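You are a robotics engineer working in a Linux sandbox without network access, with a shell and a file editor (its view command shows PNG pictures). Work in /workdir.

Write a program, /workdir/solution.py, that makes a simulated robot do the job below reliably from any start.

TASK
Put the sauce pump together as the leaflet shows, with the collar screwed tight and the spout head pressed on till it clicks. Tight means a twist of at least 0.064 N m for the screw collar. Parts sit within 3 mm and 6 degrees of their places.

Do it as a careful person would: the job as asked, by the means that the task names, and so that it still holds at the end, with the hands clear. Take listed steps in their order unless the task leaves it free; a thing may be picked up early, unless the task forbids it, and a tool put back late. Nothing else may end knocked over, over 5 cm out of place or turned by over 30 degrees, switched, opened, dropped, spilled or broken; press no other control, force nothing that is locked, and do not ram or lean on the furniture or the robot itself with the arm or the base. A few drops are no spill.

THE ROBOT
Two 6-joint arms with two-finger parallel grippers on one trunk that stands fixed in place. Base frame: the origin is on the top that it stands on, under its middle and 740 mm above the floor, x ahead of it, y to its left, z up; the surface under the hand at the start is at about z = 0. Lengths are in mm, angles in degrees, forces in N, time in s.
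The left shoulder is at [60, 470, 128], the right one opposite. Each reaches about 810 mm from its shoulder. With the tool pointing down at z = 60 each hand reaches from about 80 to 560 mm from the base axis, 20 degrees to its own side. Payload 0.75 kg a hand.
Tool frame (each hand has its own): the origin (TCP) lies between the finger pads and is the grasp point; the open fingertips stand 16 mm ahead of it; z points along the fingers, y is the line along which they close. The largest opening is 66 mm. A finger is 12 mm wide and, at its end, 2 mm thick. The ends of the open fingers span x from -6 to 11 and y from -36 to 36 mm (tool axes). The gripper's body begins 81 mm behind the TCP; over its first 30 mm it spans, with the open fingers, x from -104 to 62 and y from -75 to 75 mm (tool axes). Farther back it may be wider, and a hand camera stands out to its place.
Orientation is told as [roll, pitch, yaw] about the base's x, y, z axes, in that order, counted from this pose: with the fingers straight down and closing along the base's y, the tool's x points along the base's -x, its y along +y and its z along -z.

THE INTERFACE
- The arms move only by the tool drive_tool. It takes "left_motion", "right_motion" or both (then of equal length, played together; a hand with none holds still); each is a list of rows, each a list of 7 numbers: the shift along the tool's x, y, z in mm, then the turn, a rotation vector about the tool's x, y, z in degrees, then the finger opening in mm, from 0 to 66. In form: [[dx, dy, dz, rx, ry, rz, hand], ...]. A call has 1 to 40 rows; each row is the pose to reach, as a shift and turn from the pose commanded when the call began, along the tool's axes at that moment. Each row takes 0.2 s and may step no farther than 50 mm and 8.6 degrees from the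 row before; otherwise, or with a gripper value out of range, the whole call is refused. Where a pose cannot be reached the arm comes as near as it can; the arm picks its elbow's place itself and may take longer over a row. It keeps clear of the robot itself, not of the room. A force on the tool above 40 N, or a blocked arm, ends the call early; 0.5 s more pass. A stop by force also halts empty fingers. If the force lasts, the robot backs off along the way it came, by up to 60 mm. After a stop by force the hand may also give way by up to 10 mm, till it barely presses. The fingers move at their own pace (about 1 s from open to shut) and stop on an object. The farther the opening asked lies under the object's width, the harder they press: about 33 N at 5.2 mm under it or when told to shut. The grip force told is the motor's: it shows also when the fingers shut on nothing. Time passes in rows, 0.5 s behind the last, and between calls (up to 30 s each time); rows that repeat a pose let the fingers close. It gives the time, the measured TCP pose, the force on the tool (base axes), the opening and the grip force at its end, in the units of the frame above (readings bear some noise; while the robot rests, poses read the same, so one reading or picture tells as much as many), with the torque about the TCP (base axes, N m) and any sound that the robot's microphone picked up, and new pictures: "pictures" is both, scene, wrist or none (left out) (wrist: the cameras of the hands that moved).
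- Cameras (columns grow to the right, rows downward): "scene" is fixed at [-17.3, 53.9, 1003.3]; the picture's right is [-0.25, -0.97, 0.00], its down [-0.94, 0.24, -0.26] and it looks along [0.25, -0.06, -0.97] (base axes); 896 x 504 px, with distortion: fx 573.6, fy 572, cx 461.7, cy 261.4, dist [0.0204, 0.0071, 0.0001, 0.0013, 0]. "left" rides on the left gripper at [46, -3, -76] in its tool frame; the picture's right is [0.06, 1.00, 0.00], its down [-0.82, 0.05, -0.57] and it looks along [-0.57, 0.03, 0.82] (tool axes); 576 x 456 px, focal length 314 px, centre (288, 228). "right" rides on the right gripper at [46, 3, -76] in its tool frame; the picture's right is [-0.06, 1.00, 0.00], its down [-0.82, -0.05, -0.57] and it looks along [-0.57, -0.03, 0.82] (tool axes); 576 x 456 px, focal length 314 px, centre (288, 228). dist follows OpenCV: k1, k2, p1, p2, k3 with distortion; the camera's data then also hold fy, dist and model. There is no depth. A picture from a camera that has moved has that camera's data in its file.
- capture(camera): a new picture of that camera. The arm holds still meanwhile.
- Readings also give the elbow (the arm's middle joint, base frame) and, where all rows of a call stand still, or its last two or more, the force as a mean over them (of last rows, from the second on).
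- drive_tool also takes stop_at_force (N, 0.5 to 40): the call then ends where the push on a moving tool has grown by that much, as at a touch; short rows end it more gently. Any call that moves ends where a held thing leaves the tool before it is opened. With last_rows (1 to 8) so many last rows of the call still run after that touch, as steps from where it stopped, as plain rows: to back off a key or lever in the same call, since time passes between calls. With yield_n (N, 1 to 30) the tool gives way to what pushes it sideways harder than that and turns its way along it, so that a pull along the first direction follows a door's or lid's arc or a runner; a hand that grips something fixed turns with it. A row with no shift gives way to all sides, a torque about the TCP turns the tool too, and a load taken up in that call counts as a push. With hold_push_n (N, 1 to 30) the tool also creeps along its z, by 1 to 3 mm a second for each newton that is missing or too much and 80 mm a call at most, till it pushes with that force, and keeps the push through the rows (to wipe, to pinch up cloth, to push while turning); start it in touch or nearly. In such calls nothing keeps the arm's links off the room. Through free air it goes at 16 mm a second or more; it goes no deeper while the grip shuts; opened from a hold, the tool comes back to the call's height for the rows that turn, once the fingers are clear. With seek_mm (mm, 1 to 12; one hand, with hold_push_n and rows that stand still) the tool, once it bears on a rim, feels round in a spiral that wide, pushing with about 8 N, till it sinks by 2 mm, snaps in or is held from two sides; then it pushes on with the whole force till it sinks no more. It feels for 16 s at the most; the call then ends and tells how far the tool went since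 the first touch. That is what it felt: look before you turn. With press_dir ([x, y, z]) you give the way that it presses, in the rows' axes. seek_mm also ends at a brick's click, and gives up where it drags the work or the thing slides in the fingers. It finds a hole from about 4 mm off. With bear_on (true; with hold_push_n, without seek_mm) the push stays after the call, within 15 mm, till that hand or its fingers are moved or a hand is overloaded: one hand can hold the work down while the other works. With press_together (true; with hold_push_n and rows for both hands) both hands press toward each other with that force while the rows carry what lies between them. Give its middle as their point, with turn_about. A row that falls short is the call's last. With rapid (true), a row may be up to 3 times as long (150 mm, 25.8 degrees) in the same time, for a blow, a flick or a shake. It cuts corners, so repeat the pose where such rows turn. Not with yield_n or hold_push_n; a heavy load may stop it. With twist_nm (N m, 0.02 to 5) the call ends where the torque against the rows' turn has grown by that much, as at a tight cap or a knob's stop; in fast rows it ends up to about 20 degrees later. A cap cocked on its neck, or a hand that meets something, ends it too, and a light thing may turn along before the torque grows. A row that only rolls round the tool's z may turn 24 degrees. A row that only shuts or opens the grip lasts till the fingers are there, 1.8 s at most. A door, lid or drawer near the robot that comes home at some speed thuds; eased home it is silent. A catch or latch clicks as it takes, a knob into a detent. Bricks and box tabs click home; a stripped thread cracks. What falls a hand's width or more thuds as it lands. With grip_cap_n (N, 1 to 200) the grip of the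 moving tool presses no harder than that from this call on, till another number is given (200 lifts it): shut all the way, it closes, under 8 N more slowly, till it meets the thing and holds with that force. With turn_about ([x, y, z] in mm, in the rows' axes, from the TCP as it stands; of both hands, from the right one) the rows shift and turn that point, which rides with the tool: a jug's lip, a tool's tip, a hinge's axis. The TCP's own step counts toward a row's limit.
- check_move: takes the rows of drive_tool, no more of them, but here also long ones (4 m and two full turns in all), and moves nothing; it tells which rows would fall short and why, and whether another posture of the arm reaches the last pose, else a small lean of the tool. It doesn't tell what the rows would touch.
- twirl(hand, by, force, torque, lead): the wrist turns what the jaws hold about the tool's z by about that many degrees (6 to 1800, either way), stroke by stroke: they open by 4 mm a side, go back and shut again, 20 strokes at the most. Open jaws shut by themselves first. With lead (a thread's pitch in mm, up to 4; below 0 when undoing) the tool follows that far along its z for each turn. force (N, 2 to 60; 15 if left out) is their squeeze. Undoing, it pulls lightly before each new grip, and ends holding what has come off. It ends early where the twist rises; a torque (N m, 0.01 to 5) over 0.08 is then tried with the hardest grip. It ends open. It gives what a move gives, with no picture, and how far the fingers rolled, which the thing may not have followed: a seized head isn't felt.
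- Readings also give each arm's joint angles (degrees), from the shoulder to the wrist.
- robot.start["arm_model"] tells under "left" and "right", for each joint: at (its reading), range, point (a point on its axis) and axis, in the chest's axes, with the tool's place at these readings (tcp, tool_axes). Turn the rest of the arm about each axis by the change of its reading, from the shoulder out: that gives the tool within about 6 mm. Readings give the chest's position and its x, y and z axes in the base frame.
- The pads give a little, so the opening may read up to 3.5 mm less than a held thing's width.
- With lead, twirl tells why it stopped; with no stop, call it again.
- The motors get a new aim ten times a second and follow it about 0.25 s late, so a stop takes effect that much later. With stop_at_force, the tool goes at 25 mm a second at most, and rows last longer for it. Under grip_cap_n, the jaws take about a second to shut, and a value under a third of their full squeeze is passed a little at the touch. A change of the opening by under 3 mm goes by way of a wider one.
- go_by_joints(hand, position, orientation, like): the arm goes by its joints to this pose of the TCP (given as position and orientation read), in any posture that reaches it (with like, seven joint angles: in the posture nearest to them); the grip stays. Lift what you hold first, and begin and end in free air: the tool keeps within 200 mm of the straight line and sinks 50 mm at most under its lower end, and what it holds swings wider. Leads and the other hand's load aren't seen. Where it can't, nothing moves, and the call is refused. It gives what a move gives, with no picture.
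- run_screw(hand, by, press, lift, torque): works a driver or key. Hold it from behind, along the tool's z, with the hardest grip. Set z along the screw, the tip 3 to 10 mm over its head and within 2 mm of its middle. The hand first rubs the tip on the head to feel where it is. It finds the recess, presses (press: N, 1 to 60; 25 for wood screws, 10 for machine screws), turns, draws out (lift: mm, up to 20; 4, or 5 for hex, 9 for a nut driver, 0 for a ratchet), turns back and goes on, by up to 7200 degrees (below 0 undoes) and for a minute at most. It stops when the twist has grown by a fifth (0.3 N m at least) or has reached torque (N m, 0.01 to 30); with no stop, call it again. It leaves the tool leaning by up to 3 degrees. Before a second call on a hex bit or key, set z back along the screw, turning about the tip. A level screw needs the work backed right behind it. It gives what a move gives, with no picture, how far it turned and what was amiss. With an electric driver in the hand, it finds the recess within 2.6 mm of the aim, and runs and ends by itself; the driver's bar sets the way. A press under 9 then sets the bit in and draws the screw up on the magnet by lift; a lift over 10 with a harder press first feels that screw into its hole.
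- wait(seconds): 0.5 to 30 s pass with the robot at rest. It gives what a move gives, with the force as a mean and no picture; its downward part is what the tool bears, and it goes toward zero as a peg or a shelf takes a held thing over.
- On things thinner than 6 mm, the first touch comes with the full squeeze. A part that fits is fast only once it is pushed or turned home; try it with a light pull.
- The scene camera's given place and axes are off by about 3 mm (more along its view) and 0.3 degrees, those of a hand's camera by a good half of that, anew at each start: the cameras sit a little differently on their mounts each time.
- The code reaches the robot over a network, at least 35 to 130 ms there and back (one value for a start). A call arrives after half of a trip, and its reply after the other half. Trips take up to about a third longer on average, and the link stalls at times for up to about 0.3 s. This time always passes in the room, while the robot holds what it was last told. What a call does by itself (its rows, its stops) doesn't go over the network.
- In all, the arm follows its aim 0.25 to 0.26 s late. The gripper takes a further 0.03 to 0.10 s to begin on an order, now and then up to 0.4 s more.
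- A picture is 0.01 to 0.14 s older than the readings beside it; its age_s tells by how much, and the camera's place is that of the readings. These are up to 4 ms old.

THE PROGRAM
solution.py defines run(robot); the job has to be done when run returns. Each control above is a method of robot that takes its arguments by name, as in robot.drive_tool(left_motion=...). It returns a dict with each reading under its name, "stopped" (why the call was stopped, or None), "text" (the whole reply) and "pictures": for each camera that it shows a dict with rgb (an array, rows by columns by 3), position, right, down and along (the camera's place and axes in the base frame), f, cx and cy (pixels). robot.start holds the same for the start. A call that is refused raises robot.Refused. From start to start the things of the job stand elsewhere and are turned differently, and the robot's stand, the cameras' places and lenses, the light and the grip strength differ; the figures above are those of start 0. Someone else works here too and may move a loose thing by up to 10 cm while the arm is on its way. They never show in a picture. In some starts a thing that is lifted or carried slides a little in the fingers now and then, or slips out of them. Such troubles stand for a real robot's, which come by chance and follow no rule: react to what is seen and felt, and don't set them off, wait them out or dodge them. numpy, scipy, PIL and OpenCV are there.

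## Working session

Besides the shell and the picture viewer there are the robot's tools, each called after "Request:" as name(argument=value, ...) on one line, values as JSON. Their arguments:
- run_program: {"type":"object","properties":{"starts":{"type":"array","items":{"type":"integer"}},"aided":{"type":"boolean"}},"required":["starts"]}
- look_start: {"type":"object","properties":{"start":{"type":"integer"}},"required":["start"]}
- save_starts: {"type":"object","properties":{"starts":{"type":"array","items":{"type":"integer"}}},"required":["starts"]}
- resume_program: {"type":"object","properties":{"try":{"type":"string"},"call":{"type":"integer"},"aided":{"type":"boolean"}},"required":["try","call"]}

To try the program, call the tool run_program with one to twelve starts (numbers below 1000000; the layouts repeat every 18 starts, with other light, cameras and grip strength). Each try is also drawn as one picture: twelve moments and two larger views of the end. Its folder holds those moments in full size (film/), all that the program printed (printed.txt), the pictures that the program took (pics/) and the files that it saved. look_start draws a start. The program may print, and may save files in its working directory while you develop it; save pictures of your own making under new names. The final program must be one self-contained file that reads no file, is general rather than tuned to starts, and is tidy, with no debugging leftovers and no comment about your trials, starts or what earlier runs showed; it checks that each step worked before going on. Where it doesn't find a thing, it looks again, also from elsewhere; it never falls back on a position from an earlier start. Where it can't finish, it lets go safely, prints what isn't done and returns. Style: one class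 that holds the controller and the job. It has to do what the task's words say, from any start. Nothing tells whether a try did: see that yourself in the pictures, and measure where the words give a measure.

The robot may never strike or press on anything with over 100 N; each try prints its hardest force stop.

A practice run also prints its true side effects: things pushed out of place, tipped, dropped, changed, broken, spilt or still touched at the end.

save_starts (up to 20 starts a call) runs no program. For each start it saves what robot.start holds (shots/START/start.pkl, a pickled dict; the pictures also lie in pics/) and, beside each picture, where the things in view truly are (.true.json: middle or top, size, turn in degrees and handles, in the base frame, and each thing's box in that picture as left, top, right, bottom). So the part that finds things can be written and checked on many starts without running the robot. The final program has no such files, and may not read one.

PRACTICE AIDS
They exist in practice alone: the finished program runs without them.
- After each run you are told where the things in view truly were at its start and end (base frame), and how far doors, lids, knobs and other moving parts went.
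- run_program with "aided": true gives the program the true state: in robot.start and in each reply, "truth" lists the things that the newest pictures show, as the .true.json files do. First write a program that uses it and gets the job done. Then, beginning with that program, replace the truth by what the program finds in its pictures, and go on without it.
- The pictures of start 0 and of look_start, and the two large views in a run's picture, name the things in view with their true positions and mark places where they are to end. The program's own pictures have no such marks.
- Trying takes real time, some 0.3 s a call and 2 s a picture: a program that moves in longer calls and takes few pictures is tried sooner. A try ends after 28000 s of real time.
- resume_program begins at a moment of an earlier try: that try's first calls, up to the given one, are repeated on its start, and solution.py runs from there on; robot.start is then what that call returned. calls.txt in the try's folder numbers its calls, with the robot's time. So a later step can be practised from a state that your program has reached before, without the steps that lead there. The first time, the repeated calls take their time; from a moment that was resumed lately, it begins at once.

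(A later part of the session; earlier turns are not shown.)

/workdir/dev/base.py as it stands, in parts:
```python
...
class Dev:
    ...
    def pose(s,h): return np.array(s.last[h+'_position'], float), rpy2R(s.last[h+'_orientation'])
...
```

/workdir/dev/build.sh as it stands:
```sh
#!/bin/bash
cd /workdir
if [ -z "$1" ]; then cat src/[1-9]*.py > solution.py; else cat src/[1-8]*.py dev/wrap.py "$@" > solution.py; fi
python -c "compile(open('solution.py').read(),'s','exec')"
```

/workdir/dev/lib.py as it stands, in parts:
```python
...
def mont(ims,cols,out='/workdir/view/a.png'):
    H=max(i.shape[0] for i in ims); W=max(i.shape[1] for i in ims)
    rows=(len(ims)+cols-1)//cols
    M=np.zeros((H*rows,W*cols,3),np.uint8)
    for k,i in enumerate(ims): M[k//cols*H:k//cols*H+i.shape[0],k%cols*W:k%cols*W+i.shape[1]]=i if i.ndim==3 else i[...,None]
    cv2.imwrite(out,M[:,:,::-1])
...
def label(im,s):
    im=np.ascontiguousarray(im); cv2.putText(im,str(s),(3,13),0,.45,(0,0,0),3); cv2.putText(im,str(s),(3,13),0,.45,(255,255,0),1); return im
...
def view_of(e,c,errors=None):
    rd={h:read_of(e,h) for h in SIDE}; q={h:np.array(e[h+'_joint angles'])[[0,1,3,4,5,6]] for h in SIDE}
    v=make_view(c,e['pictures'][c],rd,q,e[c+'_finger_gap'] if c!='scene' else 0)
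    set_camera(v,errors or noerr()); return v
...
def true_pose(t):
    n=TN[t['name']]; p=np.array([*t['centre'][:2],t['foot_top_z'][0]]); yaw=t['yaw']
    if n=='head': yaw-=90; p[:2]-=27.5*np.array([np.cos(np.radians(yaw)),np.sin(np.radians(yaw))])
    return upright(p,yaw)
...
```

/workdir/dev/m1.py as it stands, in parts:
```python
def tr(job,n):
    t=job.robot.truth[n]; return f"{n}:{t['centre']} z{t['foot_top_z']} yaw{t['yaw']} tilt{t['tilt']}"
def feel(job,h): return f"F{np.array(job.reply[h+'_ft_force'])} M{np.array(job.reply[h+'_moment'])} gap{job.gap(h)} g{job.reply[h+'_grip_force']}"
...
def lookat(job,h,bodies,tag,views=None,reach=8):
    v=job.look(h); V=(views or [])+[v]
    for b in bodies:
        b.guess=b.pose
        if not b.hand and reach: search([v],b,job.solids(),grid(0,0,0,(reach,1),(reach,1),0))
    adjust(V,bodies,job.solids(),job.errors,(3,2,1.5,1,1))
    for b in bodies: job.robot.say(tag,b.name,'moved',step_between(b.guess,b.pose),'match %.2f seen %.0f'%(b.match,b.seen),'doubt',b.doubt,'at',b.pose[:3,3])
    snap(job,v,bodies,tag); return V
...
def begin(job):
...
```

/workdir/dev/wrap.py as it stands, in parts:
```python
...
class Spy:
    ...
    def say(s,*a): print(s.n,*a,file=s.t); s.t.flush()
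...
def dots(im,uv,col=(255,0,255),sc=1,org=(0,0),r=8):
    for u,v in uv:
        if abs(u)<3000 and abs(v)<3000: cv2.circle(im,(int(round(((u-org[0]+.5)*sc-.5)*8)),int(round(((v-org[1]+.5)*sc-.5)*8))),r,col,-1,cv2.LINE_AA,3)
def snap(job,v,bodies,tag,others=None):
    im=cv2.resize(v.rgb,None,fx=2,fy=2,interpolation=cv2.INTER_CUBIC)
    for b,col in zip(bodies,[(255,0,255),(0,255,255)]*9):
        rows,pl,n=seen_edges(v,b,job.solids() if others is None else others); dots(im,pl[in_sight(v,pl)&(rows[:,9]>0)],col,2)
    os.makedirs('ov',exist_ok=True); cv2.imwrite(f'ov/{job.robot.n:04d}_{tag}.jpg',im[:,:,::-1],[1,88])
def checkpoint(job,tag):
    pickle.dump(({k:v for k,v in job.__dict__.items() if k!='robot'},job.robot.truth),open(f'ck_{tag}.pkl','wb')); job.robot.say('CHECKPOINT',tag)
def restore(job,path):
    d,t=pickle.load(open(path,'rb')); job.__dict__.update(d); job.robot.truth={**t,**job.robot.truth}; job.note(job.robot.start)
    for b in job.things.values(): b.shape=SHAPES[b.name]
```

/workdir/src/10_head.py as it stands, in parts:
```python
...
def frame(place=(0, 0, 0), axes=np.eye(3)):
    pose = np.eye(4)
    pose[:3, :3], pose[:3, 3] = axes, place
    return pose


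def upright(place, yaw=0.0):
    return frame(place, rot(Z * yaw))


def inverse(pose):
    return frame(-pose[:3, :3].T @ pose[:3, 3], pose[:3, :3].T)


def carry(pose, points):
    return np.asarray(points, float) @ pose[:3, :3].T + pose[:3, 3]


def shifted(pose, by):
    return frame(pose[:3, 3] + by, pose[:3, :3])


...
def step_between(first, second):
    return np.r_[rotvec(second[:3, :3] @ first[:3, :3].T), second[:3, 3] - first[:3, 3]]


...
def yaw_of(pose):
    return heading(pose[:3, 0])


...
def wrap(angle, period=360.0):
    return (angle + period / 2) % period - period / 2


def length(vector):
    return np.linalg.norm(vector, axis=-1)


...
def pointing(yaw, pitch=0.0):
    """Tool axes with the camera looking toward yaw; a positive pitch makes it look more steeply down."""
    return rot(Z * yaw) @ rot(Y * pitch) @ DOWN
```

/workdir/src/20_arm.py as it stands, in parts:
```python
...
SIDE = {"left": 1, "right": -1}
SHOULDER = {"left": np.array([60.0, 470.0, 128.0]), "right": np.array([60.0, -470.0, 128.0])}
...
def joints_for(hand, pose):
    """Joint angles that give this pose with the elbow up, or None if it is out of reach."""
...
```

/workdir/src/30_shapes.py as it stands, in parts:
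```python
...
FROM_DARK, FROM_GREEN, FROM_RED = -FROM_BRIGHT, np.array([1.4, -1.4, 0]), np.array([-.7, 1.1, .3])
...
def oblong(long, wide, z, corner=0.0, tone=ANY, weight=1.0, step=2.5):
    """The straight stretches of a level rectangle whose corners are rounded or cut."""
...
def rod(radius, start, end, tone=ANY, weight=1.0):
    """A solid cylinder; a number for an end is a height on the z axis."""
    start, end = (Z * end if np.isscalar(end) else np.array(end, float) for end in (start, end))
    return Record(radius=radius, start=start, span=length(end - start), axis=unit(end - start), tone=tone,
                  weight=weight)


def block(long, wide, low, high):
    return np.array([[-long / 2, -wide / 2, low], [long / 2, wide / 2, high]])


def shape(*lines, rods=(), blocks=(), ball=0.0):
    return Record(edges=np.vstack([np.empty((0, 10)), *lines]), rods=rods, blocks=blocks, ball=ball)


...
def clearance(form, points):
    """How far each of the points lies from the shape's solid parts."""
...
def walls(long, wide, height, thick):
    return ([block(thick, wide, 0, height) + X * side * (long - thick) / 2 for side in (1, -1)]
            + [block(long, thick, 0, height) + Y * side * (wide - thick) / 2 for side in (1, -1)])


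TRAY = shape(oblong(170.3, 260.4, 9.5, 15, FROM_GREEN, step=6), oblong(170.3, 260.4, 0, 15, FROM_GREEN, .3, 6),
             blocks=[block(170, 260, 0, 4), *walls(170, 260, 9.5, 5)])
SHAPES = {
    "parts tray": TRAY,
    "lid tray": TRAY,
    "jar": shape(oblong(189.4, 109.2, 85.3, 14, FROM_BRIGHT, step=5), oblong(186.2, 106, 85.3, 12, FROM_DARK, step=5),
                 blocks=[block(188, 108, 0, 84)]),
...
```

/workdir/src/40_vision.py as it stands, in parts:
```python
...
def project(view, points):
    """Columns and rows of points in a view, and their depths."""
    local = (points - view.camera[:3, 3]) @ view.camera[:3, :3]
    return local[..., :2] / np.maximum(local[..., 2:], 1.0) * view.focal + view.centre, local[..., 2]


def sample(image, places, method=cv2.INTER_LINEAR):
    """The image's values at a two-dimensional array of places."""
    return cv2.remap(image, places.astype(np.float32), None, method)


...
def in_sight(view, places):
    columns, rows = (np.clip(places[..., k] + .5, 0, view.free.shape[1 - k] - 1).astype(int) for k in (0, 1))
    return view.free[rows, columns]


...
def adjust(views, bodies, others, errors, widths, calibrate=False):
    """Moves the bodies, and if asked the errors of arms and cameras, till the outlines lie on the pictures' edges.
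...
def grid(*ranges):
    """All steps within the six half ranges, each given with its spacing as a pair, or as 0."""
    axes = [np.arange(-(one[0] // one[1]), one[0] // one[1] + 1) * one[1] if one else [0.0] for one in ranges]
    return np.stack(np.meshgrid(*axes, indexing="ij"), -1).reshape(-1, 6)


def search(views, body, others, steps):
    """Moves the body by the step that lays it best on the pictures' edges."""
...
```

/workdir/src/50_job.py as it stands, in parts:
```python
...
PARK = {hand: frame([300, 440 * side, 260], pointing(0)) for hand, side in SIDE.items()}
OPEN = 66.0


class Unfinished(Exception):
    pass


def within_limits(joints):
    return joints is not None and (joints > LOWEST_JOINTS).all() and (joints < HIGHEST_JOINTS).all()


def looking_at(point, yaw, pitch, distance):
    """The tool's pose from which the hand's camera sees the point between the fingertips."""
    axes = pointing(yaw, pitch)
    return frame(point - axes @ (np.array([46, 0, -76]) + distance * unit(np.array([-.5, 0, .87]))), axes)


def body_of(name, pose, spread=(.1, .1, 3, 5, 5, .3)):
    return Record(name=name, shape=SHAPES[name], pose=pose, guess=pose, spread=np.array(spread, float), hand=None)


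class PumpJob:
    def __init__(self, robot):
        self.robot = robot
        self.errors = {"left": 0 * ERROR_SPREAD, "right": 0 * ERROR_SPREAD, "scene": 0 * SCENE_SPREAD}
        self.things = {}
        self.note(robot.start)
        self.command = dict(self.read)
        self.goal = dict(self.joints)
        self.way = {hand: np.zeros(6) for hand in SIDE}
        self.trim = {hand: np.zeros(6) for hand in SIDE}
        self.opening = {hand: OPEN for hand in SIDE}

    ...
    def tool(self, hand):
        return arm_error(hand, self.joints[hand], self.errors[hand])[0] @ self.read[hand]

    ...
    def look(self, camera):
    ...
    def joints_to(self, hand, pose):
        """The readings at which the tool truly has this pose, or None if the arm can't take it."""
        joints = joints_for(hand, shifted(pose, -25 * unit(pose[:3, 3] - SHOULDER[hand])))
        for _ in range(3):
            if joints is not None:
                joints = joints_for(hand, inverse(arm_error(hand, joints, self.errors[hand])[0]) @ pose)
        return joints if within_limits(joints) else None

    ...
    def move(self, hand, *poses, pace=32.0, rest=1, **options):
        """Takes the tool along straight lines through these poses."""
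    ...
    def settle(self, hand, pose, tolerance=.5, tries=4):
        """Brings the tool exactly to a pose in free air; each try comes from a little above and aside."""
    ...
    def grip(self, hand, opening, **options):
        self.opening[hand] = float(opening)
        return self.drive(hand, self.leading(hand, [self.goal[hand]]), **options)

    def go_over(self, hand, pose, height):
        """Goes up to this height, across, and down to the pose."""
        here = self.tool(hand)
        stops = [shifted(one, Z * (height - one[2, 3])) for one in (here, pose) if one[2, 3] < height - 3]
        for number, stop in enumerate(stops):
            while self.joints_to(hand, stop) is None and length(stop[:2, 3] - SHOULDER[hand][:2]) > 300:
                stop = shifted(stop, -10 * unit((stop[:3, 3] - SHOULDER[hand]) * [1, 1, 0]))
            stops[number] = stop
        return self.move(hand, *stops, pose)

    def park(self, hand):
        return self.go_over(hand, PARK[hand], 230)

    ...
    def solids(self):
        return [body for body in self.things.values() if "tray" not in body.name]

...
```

View /workdir/view/a.png

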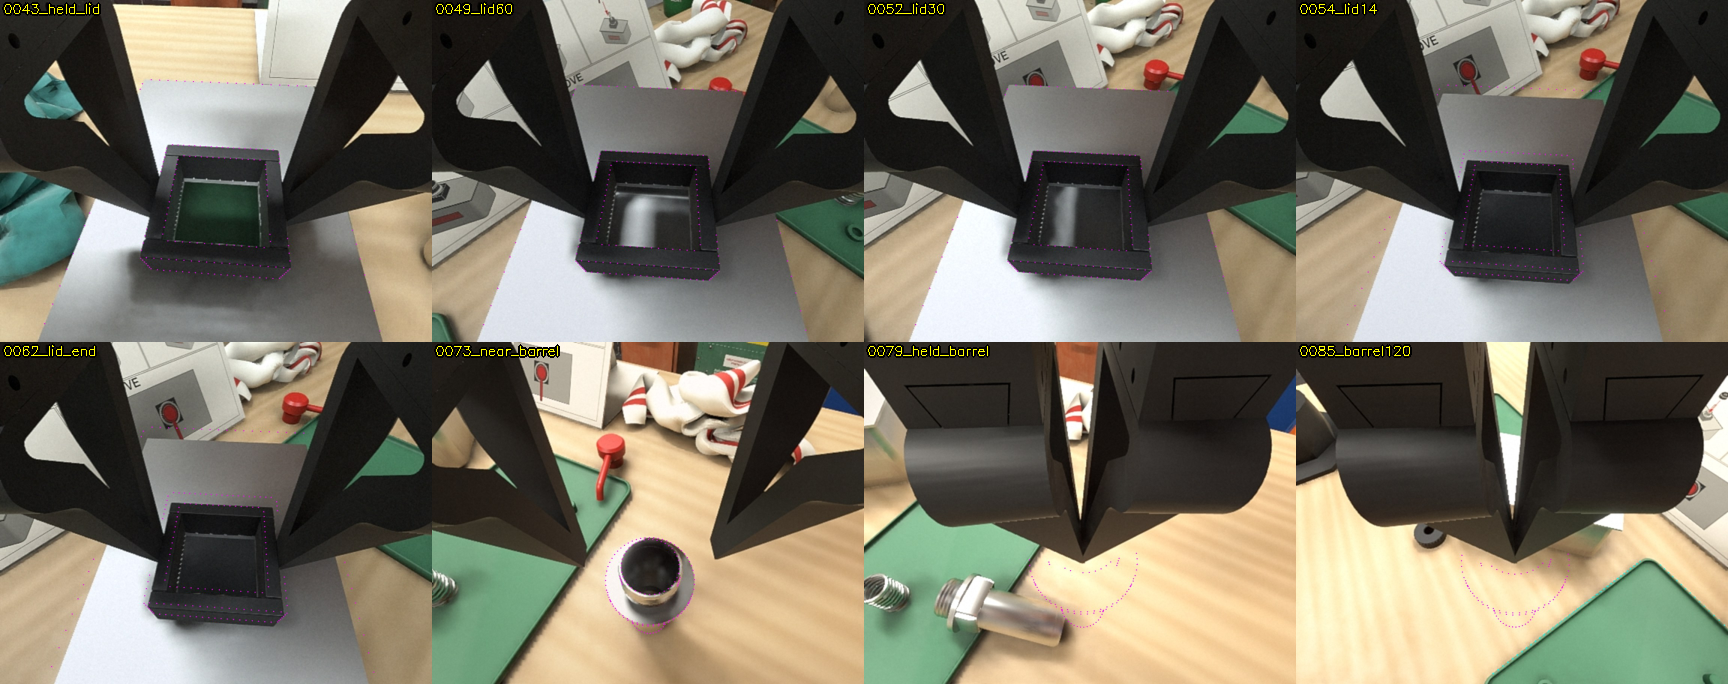

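```bash
cd /workdir; cat > dev/x2.py <<'E'
@safe
def run(job):
    restore(job,'/workdir/runs/010_start0/ck_cal.pkl')
    job.go_over('left',frame([280,190,260],pointing(-90,-55)),230)
    ims=[]
    for k,(yaw,gap) in enumerate(((0,66),(90,66),(90,20),(180,40))):
        job.opening['right']=gap
        job.move('right',frame([280,-120,170],pointing(yaw-(1 if yaw==180 else 0))),rest=4); v=job.look('left')
        im=cv2.resize(v.rgb,None,fx=2,fy=2,interpolation=cv2.INTER_CUBIC); im=(255*(im/255.)**.6).astype(np.uint8)
        T=job.tool('right')
        for a in range(-120,121,20):
            for z in range(-260,21,20):
                p=carry(T,[a,0,z] if yaw!=90 else [0,a,z]); dots(im,project(v,p[None])[0],(0,255,255) if a==0 or z%100==0 else (255,0,255),2,r=14)
        cv2.imwrite(f'hand{k}.png',im[::-1,::-1,::-1])
E
dev/build.sh dev/m1.py dev/x2.py; tail -3 runs/010_start0/calls.txt; sed -n 28,31p runs/010_start0/calls.txt | cut -c1-150
```

```text
96 194.0 s drive_tool
97 195.0 s drive_tool
98 200.7 s drive_tool
28 66.9 s drive_tool
29 71.5 s drive_tool
30 77.2 s drive_tool
31 78.0 s drive_tool
```

Request:
resume_program(try="010_start0", call=29, aided=true)

```text
start 0: the program ran to its end; ended at 95 s after 9 calls; force stops 0; side effects: none; picture: runs/011_start0/film.png
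truly, at the start (base frame, mm): sauce jar middle [347.0, 107.0, 43.0], turned 130.0 degrees; pump lid middle [322.0, 347.0, 19.0], turned -1.0 degrees; pump barrel middle [316.0, -279.0, 51.0], turned 141.0 degrees; valve ball middle [177.0, -252.0, 8.0], turned -19.0 degrees; pump spring middle [249.0, -113.0, 22.0], turned 57.0 degrees; plunger middle [128.0, -187.0, 43.0], turned 37.0 degrees; screw collar middle [197.0, 155.0, 9.0], turned -71.0 degrees; spout head middle [431.0, -167.0, 17.0], turned -70.0 degrees; green parts tray middle [300.0, -120.0, 8.0], turned -90.0 degrees; sauce pump leaflet middle [600.0, 100.0, 133.0], turned -90.0 degrees; green lid tray middle [336.0, 340.0, 5.0], turned -91.0 degrees; glass cloth middle [578.0, -256.0, 27.0], its own corners [[540.0, -300.0, 1.0], [548.0, -385.0, 6.0], [612.0, -285.0, 1.0], [522.0, -140.0, 11.0]], 17% lying open
truly, at the end (base frame, mm): sauce jar middle [347.0, 107.0, 43.0], turned 130.0 degrees; pump lid middle [322.0, 347.0, 19.0], turned -1.0 degrees; pump barrel middle [316.0, -279.0, 51.0], turned 141.0 degrees; valve ball middle [177.0, -252.0, 8.0], turned -19.0 degrees; pump spring middle [249.0, -113.0, 22.0], turned 57.0 degrees; plunger middle [128.0, -187.0, 43.0], turned 37.0 degrees; screw collar middle [197.0, 155.0, 9.0], turned -71.0 degrees; spout head middle [431.0, -167.0, 17.0], turned -70.0 degrees; green parts tray middle [300.0, -120.0, 8.0], turned -90.0 degrees; green lid tray middle [336.0, 340.0, 5.0], turned -91.0 degrees; glass cloth middle [578.0, -256.0, 27.0], its own corners [[540.0, -300.0, 1.0], [548.0, -385.0, 6.0], [612.0, -285.0, 1.0], [522.0, -140.0, 11.0]], 17% lying open; sauce pump leaflet middle [600.0, 100.0, 133.0], turned -90.0 degrees
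```

```bash
cd /workdir; ls runs; d=$(ls -d runs/011*); cat $d/dev.txt; python - <<'E'
exec(open('/workdir/dev/lib.py').read())
mont([cv2.imread(f)[0:760,250:900,::-1] for f in sorted(glob.glob('/workdir/runs/011*/hand*.png'))[:3]],3)
E
```

```text
002_start14
003_start0
005_start0
005_start10
005_start5
006_start0
007_start0
008_start0
009_start0
010_start0
011_start0
```

View /workdir/view/a.png

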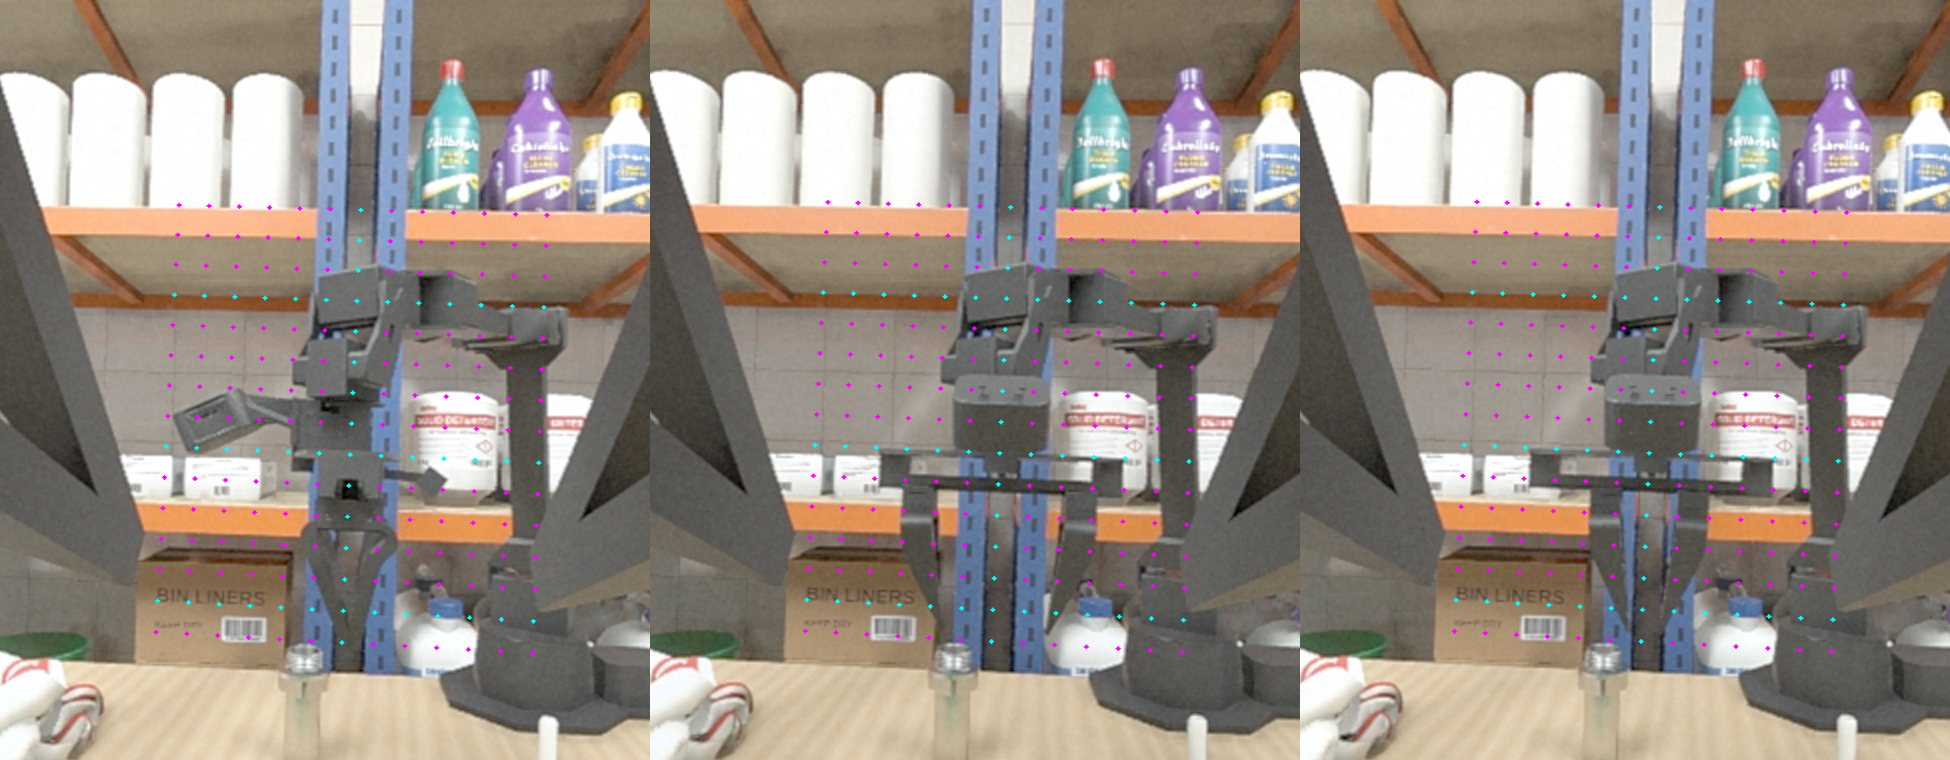

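```bash
cd /workdir; python - <<'E'
s=open('/workdir/src/50_job.py').read()
s=s.replace('''OPEN = 66.0
''','''OPEN = 66.0

# The hand as balls in tool axes (x, y, z, radius); a finger's y counts from its inner face.
FINGER_BALLS = np.array([[0, 1, 14.5, 1.6], [7.3, 1, 14.5, 1.6], [-1, 3.5, 7, 3.5], [7, 3.5, 7, 3.5], [-3, 6, -2, 5],
                         [7, 6, -2, 5], [-7, 11, -14, 8], [8, 11, -14, 8], [-12, 15, -30, 11], [11, 15, -30, 11],
                         [-15, 19, -48, 14], [14, 19, -48, 14], [0, 20, -68, 16]])
PALM_BALLS = np.array([[0, y, -88, 22] for y in range(-60, 61, 24)] + [[50, 0, -82, 15], [32, 0, -84, 10]]
                      + [[x, y, z, 22] for x, z in ((-92, -116), (-65, -125)) for y in (-12, 12)]
                      + [[0, 0, z, 42] for z in (-125, -165, -205)])
PINCH = np.array([3.6, 0, 9.0])

# Where a part may be pinched: height on its axis, width there, and the tool's leans from that axis.
PINCHES = {"lid": [(21.5, 49.6, (0, 10))],
           "barrel": [(95.5, 31, (0, 12)), (45, 32, (45, 60, 90))],
           "ball": [(9.5, 16, (0, 15, 30))],
           "spring": [(27, 24.6, (0, 12)), (22, 24.6, (45,))],
           "plunger": [(68, 11.6, (0, 12)), (40, 11.6, (45, 60, 90))],
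           "collar": [(10, 42, (0,))],
           "head": [(23, 33.7, (0, 12))]}
''')
s=s.replace('''def body_of(''','''def hand_balls(gap):
    finger = FINGER_BALLS + [0, gap / 2, 0, 0]
    return np.vstack([np.stack([finger, finger * [1, -1, 1, 1]], 1).reshape(-1, 4), PALM_BALLS])


def extremes(form, pose):
    """The lowest and the highest point of a shape in this pose."""
    heights = [carry(pose, form.ball * Z)[2] + side * form.ball for side in (1, -1)] * bool(form.ball)
    for low, high in form.blocks:
        reach = abs(pose[2, :3]) @ (high - low) / 2
        heights += [carry(pose, (low + high) / 2)[2] + side * reach for side in (1, -1)]
    for part in form.rods:
        reach = part.radius * np.sqrt(max(0.0, 1 - (pose[2, :3] @ part.axis) ** 2))
        heights += [carry(pose, part.start + part.axis * along)[2] + side * reach
                    for along in (0, part.span) for side in (1, -1)]
    return min(heights), max(heights)


def backed(pose, distance):
    return shifted(pose, -distance * pose[:3, 2])


def body_of(''')
s=s.replace('''    def go_over(self, hand, pose, height):
        """Goes up to this height, across, and down to the pose."""
        here = self.tool(hand)
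''','''    def held(self, hand):
        return next((body for body in self.things.values() if body.hand == hand), None)

    def world_pose(self, body):
        return self.tool(body.hand) @ body.pose if body.hand else body.pose

    def ceiling(self, start, end):
        """The height above which nothing stands between two places, even if a loose part was moved meanwhile."""
        way = np.linspace(start[:2], end[:2], 20)
        return max([40.0] + [extremes(body.shape, body.pose)[1] for body in self.solids() if not body.hand
                             and (body.name in self.loose or length(way - body.pose[:2, 3]).min() < 190)])

    def go_over(self, hand, pose, height=0.0):
        """Goes up till hand and load clear everything, across, and down to the pose."""
        here, load = self.tool(hand), self.held(hand)
        hanging = max([18.0] + [one[2, 3] - extremes(load.shape, one @ load.pose)[0] for one in (here, pose) if load])
        height = max(height, self.ceiling(here[:3, 3], pose[:3, 3]) + 18 + hanging)
''')
s=s.replace('''        self.things = {}
''','''        self.things, self.loose = {}, set(PINCHES)
''')
s+='''    # ------------------------------------------------------------ planning

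    def room(self, pose, gap, without=()):
        """How much room the hand has in this pose, counted more strictly for its bulky parts."""
        balls = hand_balls(gap)
        centres, margins = carry(pose, balls[:, :3]), balls[:, 3] + (-balls[:, 2] / 12).clip(0, 6)
        rooms = [3 * (centres[:, 2] - margins)[4:].min()]
        for body in self.things.values():
            if body.name not in without:
                gaps = clearance(body.shape, carry(inverse(self.world_pose(body)), centres)) - margins
                rooms.append(3 * gaps[4:].min() if "tray" in body.name and self.stands_on(body, pose) else gaps.min())
        return min(rooms)

    def stands_on(self, tray, pose):
        return (abs(carry(inverse(tray.pose), pose[:3, 3])[:2]) < [60, 105]).all()

    def strain(self, hand, pose):
        """A cost for how awkward a pose is for the arm; infinite where it can't take it."""
        joints = joints_for(hand, pose)
        if not within_limits(joints) or joints[2] < 30 and self.joints_to(hand, pose) is None:
            return np.inf
        return (max(0.0, 50 - joints[2]) / 14) ** 2 + (joints[5] / 110) ** 4 + (joints[3] / 50) ** 2

    def grasps(self, body, leans):
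        """Ways to take a body with the jaws level: the tool's pose in the body's frame, the width, the lean."""
        turns = range(0, 360, 90 if body.name == "lid" else 15)
        for height, width, allowed in PINCHES[body.name]:
            for lean in {side * one for one in allowed for side in (1, -1) if one in leans}:
                for turn in turns:
                    if body.name == "head" and abs(wrap(turn, 180)) > 45:
                        continue
                    yield frame(height * Z, pointing(turn, lean)) @ frame(-PINCH), width, lean

    def plan(self, body, hands, goals, leans, headroom):
        """The easiest hand, grasp and goal with which to take a body to one of the goals, or None."""
        best = None
        for grasp, width, lean in self.grasps(body, leans):
            taking = body.pose @ grasp
            for hand in hands:
                cost = (abs(lean) / 8 + self.strain(hand, taking) + self.strain(hand, backed(taking, 45))
                        + .2 * (hand == "right"))
                if best and cost >= best.cost or cost == np.inf:
                    continue
                spare, room = max(((spare, min(self.room(backed(taking, back), min(OPEN, width + spare), [body.name])
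                                               for back in (0, 20, 45))) for spare in (22, 14, 8)),
                                  key=lambda one: min(one[1], 8) + one[0] / 5)
                if room < .5:
                    continue
                cost += (22 - spare) / 5 + 12 / (room + .5)
                for goal, extra in goals:
                    total = cost + extra + self.strain(hand, shifted(goal @ grasp, Z * headroom))
                    if total < (best.cost if best else np.inf) and self.strain(hand, goal @ grasp) < np.inf:
                        total += 12 / max(.01, self.room(goal @ grasp, width + 14, [body.name, *self.built]))
                        if total < (best.cost if best else 100):
                            best = Record(cost=total, hand=hand, grasp=grasp, goal=goal, width=width,
                                          opening=min(OPEN, width + spare))
        return best

    def floor_at(self, place):
        """The height of what a part stands on here."""
        trays = [self.things[name] for name in ("parts tray", "lid tray")]
        return 4.0 * any((abs(carry(inverse(tray.pose), place)[:2]) < [83, 128]).all() for tray in trays)

    def free_spots(self, body, count=4):
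        """The roomiest places to stand a part on that both arms reach."""
        spots = np.array([[x, y, 0.0] for x in range(90, 420, 10) for y in range(-100, 100, 10)])
        spots[:, 2] = [self.floor_at(spot) for spot in spots]
        worth = np.full(len(spots), 70.0)
        for other in self.things.values():
            local = carry(inverse(self.world_pose(other)), spots + 5 * Z)
            if "tray" in other.name:
                worth = np.minimum(worth, 3 * (clearance(TRAY_FITTINGS, local) - 22))
            elif other is not body:
                worth = np.minimum(worth, clearance(other.shape, local) - 20)
        farthest = np.max([length(spots[:, :2] - SHOULDER[hand][:2]) for hand in SIDE], 0)
        worth -= .8 * (farthest - 515).clip(0)
        chosen = []
        for _ in range(count):
            chosen.append((spots[worth.argmax()], (70 - worth.max()) / 12))
            worth[length(spots - chosen[-1][0]) < 35] = -np.inf
        return chosen

'''
s=s.replace("self.things, self.loose = {}, set(PINCHES)","self.things, self.loose, self.built = {}, set(PINCHES), []")
open('/workdir/src/50_job.py','w').write(s)
E
python - <<'E'
exec(open('/workdir/dev/lib.py').read())
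err,V,V8,B=pickle.load(open('/tmp/cal0.pkl','rb'))
def ortho(v,pose,z,w,h,s=2):
    g=np.stack(np.meshgrid((np.arange(w*s)+.5)/s-w/2,(np.arange(h*s)+.5)/s-h/2),-1); P=carry(pose,np.dstack([g,np.full(g.shape[:2],z)])); uv=project(v,P)[0]
    return sample(v.rgb,uv),in_sight(v,uv)
ims=[]
for s in (0,2,5,9,13,16):
    e=pickle.load(open(f'/workdir/shots/{s}/start.pkl','rb')); v=view_of(e,'scene')
    j=json.load(open(f'/workdir/shots/{s}/pics/000_scene.true.json')); j=j if isinstance(j,list) else j.get('things',j.get('truth'))
    t=[t for t in j if t['name']=='green parts tray'][0]; im=ortho(v,true_pose(t),8,180,270,1.6 and 2)[0]; ims.append(label(im,f"{s} {t['yaw']}"))
    print([(t['centre'],t['size'],t['yaw']) for t in j if 'leaflet' in t['name']])
O=[ortho(v,B['parts tray'].pose,8,180,270) for v in V[24:]]; A=np.array([np.where(m[...,None],i,np.nan) for i,m in O]); ims.append(np.nan_to_num(np.nanmedian(A,0)).astype(np.uint8))
mont([cv2.resize(i,None,fx=.7,fy=.7) for i in ims],7)
E
```

```text
[([600.0, 100.0, 133.0], [420.0, 193.0, 265.0], -90.0)]
[]
[([600.0, 100.0, 133.0], [420.0, 193.0, 265.0], -90.0)]
[]
[([549.0, 120.0, 133.0], [420.0, 193.0, 265.0], -89.0)]
[([600.0, 100.0, 133.0], [420.0, 193.0, 265.0], -90.0)]
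```

View /workdir/view/a.png

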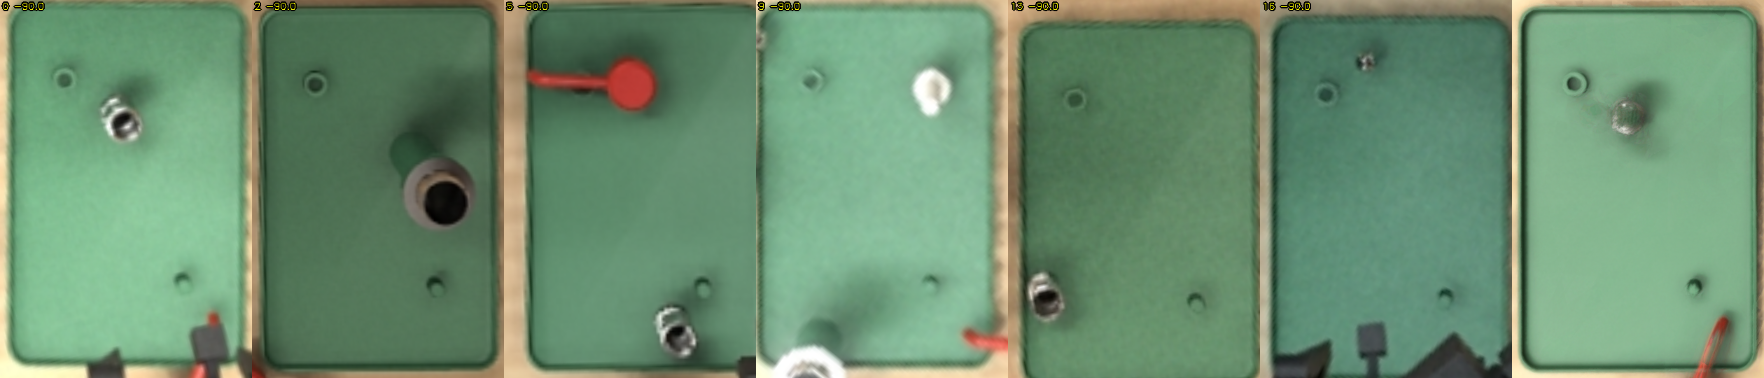

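```bash
cd /workdir; python - <<'E'
s=open('/workdir/src/30_shapes.py').read()
s=s.replace('''TRAY = shape(oblong(170.3, 260.4, 9.5, 15, FROM_GREEN, step=6), oblong(170.3, 260.4, 0, 15, FROM_GREEN, .3, 6),
             blocks=[block(170, 260, 0, 4), *walls(170, 260, 9.5, 5)])
SHAPES = {
    "parts tray": TRAY,
    "lid tray": TRAY,
''','''TRAY_EDGES = oblong(170.3, 260.4, 9.5, 15, FROM_GREEN, step=6), oblong(170.3, 260.4, 0, 15, FROM_GREEN, .3, 6)
SHAPES = {
    "lid tray": shape(*TRAY_EDGES, blocks=walls(170, 260, 9.5, 5)),
    "parts tray": shape(*TRAY_EDGES, blocks=walls(170, 260, 9.5, 5),
                        rods=[rod(8, [-45, -75, 0], [-45, -75, 11], weight=0),
                              rod(4.5, [40, 70, 0], [40, 70, 16], weight=0)]),
''')
open('/workdir/src/30_shapes.py','w').write(s)
s=open('/workdir/src/50_job.py').read()
a=s.index('    def room('); b=s.index('    def strain(')
s=s[:a]+'''    def room(self, pose, gap, without=()):
        """How much room the hand has in this pose, counted more strictly for its bulky parts."""
        balls = hand_balls(gap)
        centres, margins = carry(pose, balls[:, :3]), balls[:, 3] + (-balls[:, 2] / 12).clip(0, 6)
        above = (centres[:, 2] - margins).min() - self.floor_at(pose[:3, 3])
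        return min([20 * above] + [
            (clearance(body.shape, carry(inverse(self.world_pose(body)), centres)) - margins).min()
            * (2 if "tray" in body.name else 1) for body in self.things.values() if body.name not in without])

'''+s[b:]
s=s.replace("clearance(TRAY_FITTINGS, local)","clearance(other.shape, local)")
open('/workdir/src/50_job.py','w').write(s)
E
cat > dev/m2.py <<'E'
class Lost(Exception): pass
def sync(job,n):
    b=job.things[n]; t=job.robot.truth[n]
    if t['tilt']>10 and n!='ball': raise Lost(f'{n} tilted {t}')
    if length(true_pose(t)[:2,3]-b.pose[:2,3])>8: job.robot.say('MOVED',n,b.pose[:3,3],t['centre']); b.pose=true_pose(t); return True
def inhand(job,h,b,v,tag):
    b.guess=b.pose; b.spread=np.array([.7,2,1,2,.7,2.]); old=b.pose
    if job.gap(h)<b.width-6: raise Lost(f'{b.name} slipped out at {tag} {tr(job,b.name)}')
    search([v],b,job.solids(),grid(0,(4,2),0,(3,1),0,(12,1))); b.guess=b.pose
    adjust([v],[b],job.solids(),job.errors,(3,2,1.5,1,1))
    job.robot.say(tag,'inhand',b.name,step_between(old,b.pose),'match %.2f seen %.0f'%(b.match,b.seen),'at',b.pose[:3,3],'world',job.world_pose(b)[:3,3],tr(job,b.name))
def take(job,n,hands,goals,headroom,leans=(0,10,12,15,30)):
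    b=job.things[n]; say=job.robot.say
    for attempt in range(3):
        t=time.time(); P=job.plan(b,hands,goals(),leans,headroom)
        if P is None: return None
        h=P.hand; job.opening[h]=P.opening; say('plan',n,h,'cost %.1f'%P.cost,'open',P.opening,job.joints_to(h,b.pose@P.grasp),'t %.1f'%(time.time()-t))
        g=lambda: b.pose@P.grasp
        job.go_over(h,backed(g(),45)); v=job.look(h)
        if sync(job,n): continue
        b.spread=np.array([.1,.1,3,5,5,1.]); V=lookat(job,h,[b],'hover_'+n)
        job.settle(h,backed(g(),22),1); lookat(job,h,[b],'near_'+n,V,0); say(tr(job,n))
        if sync(job,n): continue
        job.settle(h,backed(g(),22),.8); job.move(h,g(),pace=8)
        job.grip(h,0,grip_cap_n=200); say('shut',step_between(job.tool(h),g()),feel(job,h))
        b.pose=inverse(job.tool(h))@b.pose; b.hand=h; b.width=P.width; say('grip',b.pose[:3,3])
        g0=job.tool(h); job.move(h,shifted(g0,Z*12),pace=6,rest=0); job.move(h,shifted(g0,Z*35),pace=12)
        v=job.look(h); snap(job,v,[b],'held_'+n); inhand(job,h,b,v,'held')
        return P
def level(job,b,goal):
    h=b.hand; now=job.world_pose(b); return goal@inverse(b.pose)
def setdown(job,b,goal):
    h=b.hand; g=lambda z: shifted(goal,Z*z)@inverse(b.pose); say=job.robot.say
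    job.go_over(h,g(20)); job.settle(h,g(14),1.5); v=job.look(h); inhand(job,h,b,v,'set'); snap(job,v,[b],'set_'+b.name)
    job.move(h,g(3),pace=5,rest=0); job.move(h,g(-3),pace=2,rest=2); say('touch',step_between(job.tool(h),g(0)),feel(job,h))
    let(job,b,min(66,b.width+16)); b.pose=upright([*b.pose[:2,3],goal[2,3]],yaw_of(b.pose)); lookat(job,h,[b],'down_'+b.name,None,0); say(tr(job,b.name))
def let(job,b,op,up=45):
    h=b.hand; t=job.tool(h); job.goal[h]=job.joints_to(h,t); job.grip(h,0)
    b.pose=job.tool(h)@b.pose; b.hand=None; job.grip(h,op); job.move(h,backed(t,20),pace=5,rest=0); job.move(h,backed(t,up),pace=12)
def fetch(job,n,goals,headroom,leans=(0,10,12,15,30)):
    b=job.things[n]
    P=take(job,n,['left'],goals,headroom,leans)
    if P is None:
        job.park('left'); spots=job.free_spots(b); job.robot.say('spots',spots)
        P=take(job,n,['right'],lambda:[(upright(p,y),c) for p,c in spots for y in range(0,360,30)],30)
        setdown(job,b,P.goal); job.park('right')
        P=take(job,n,['left'],goals,headroom,leans)
    return P
def insert(job,b,goal,base,heights,depths,tag):
    h=b.hand; say=job.robot.say; rel=inverse(base.pose)@goal; V=[]
    g=lambda z: shifted(base.pose@rel,Z*z)@inverse(b.pose)
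    job.go_over(h,g(heights[0])); base.spread=np.array([.3,.3,2,3,3,1.]); base.guess=base.pose
    for z in heights:
        job.settle(h,g(z),.7); v=job.look(h); inhand(job,h,b,v,f'{tag}{z}'); V.append(v); old=base.pose
        if b.name!='lid': adjust([v],[base],job.solids(),job.errors,(4,3,2,1.5,1,1)); say('base',base.name,step_between(old,base.pose),'match %.2f seen %.0f'%(base.match,base.seen),base.pose[:3,3],base.doubt,tr(job,base.name))
        snap(job,v,[b,base],f'{tag}{z}')
    job.settle(h,g(heights[-1]),.45); say('settled',step_between(job.tool(h),g(heights[-1])))
    for z in depths:
        job.move(h,g(z),pace=4,rest=2); say('lower',z,step_between(job.tool(h),g(z)),feel(job,h),tr(job,b.name))
    v=job.look(h); snap(job,v,[b,base],tag+'_end'); say(tr(job,base.name))
    return g
def rounds(base,z,step=15): return lambda:[(base.pose@upright([0,0,z],y),0) for y in range(0,360,step)]
def do_lid(job):
    T=job.things; lid,jar=T['lid'],T['jar']; job.built=['jar']
    P=fetch(job,'lid',rounds(jar,77,180),25); insert(job,lid,P.goal,jar,(25,13),(4,0,-4),'lid'); let(job,lid,66)
    lid.pose=P.goal; lid.spread=np.array([.3,.3,2,3,3,1.]); lookat(job,'left',[lid],'lid_on',None,0); job.robot.say(tr(job,'lid')); job.loose.discard('lid'); job.built+=['lid']; checkpoint(job,'lid')
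def do_barrel(job):
    T=job.things; lid,b=T['lid'],T['barrel']
    P=fetch(job,'barrel',rounds(lid,-53,90),90); job.robot.say('yaw belief',yaw_of(job.world_pose(b)))
    insert(job,b,P.goal,lid,(105,90),(70,40,20,12,4,0,-4),'barrel'); let(job,b,50); b.pose=P.goal
    b.spread=np.array([.3,.3,2,3,3,1.]); lookat(job,'left',[b],'barrel_in',None,0); job.robot.say(tr(job,'barrel')); job.loose.discard('barrel'); job.built+=['barrel']; checkpoint(job,'barrel')
def do_drop(job,n,z,heights,depths,op):
    T=job.things; base,b=T['barrel'],T[n]
    P=fetch(job,n,rounds(base,z),heights[0]); insert(job,b,P.goal,base,heights,depths,n); let(job,b,op,30)
    t=job.robot.truth[n]; b.pose=upright([*base.pose[:2,3],t['foot_top_z'][0]]); v=job.look('left'); snap(job,v,[base],n+'_in'); job.robot.say(tr(job,n),tr(job,'spring'),tr(job,'barrel')); job.loose.discard(n); job.built+=[n]; checkpoint(job,n)
E
cat > dev/x3.py <<'E'
@safe
def run(job):
    begin(job); do_lid(job); do_barrel(job)
    do_drop(job,'ball',102,(25,10),(3,),26); do_drop(job,'spring',85,(45,25),(15,8,0),34); do_drop(job,'plunger',60,(70,50),(38,25,10,0,-10),30)
E
dev/build.sh dev/m1.py dev/m2.py dev/x3.py
```

```text
(no output)
```

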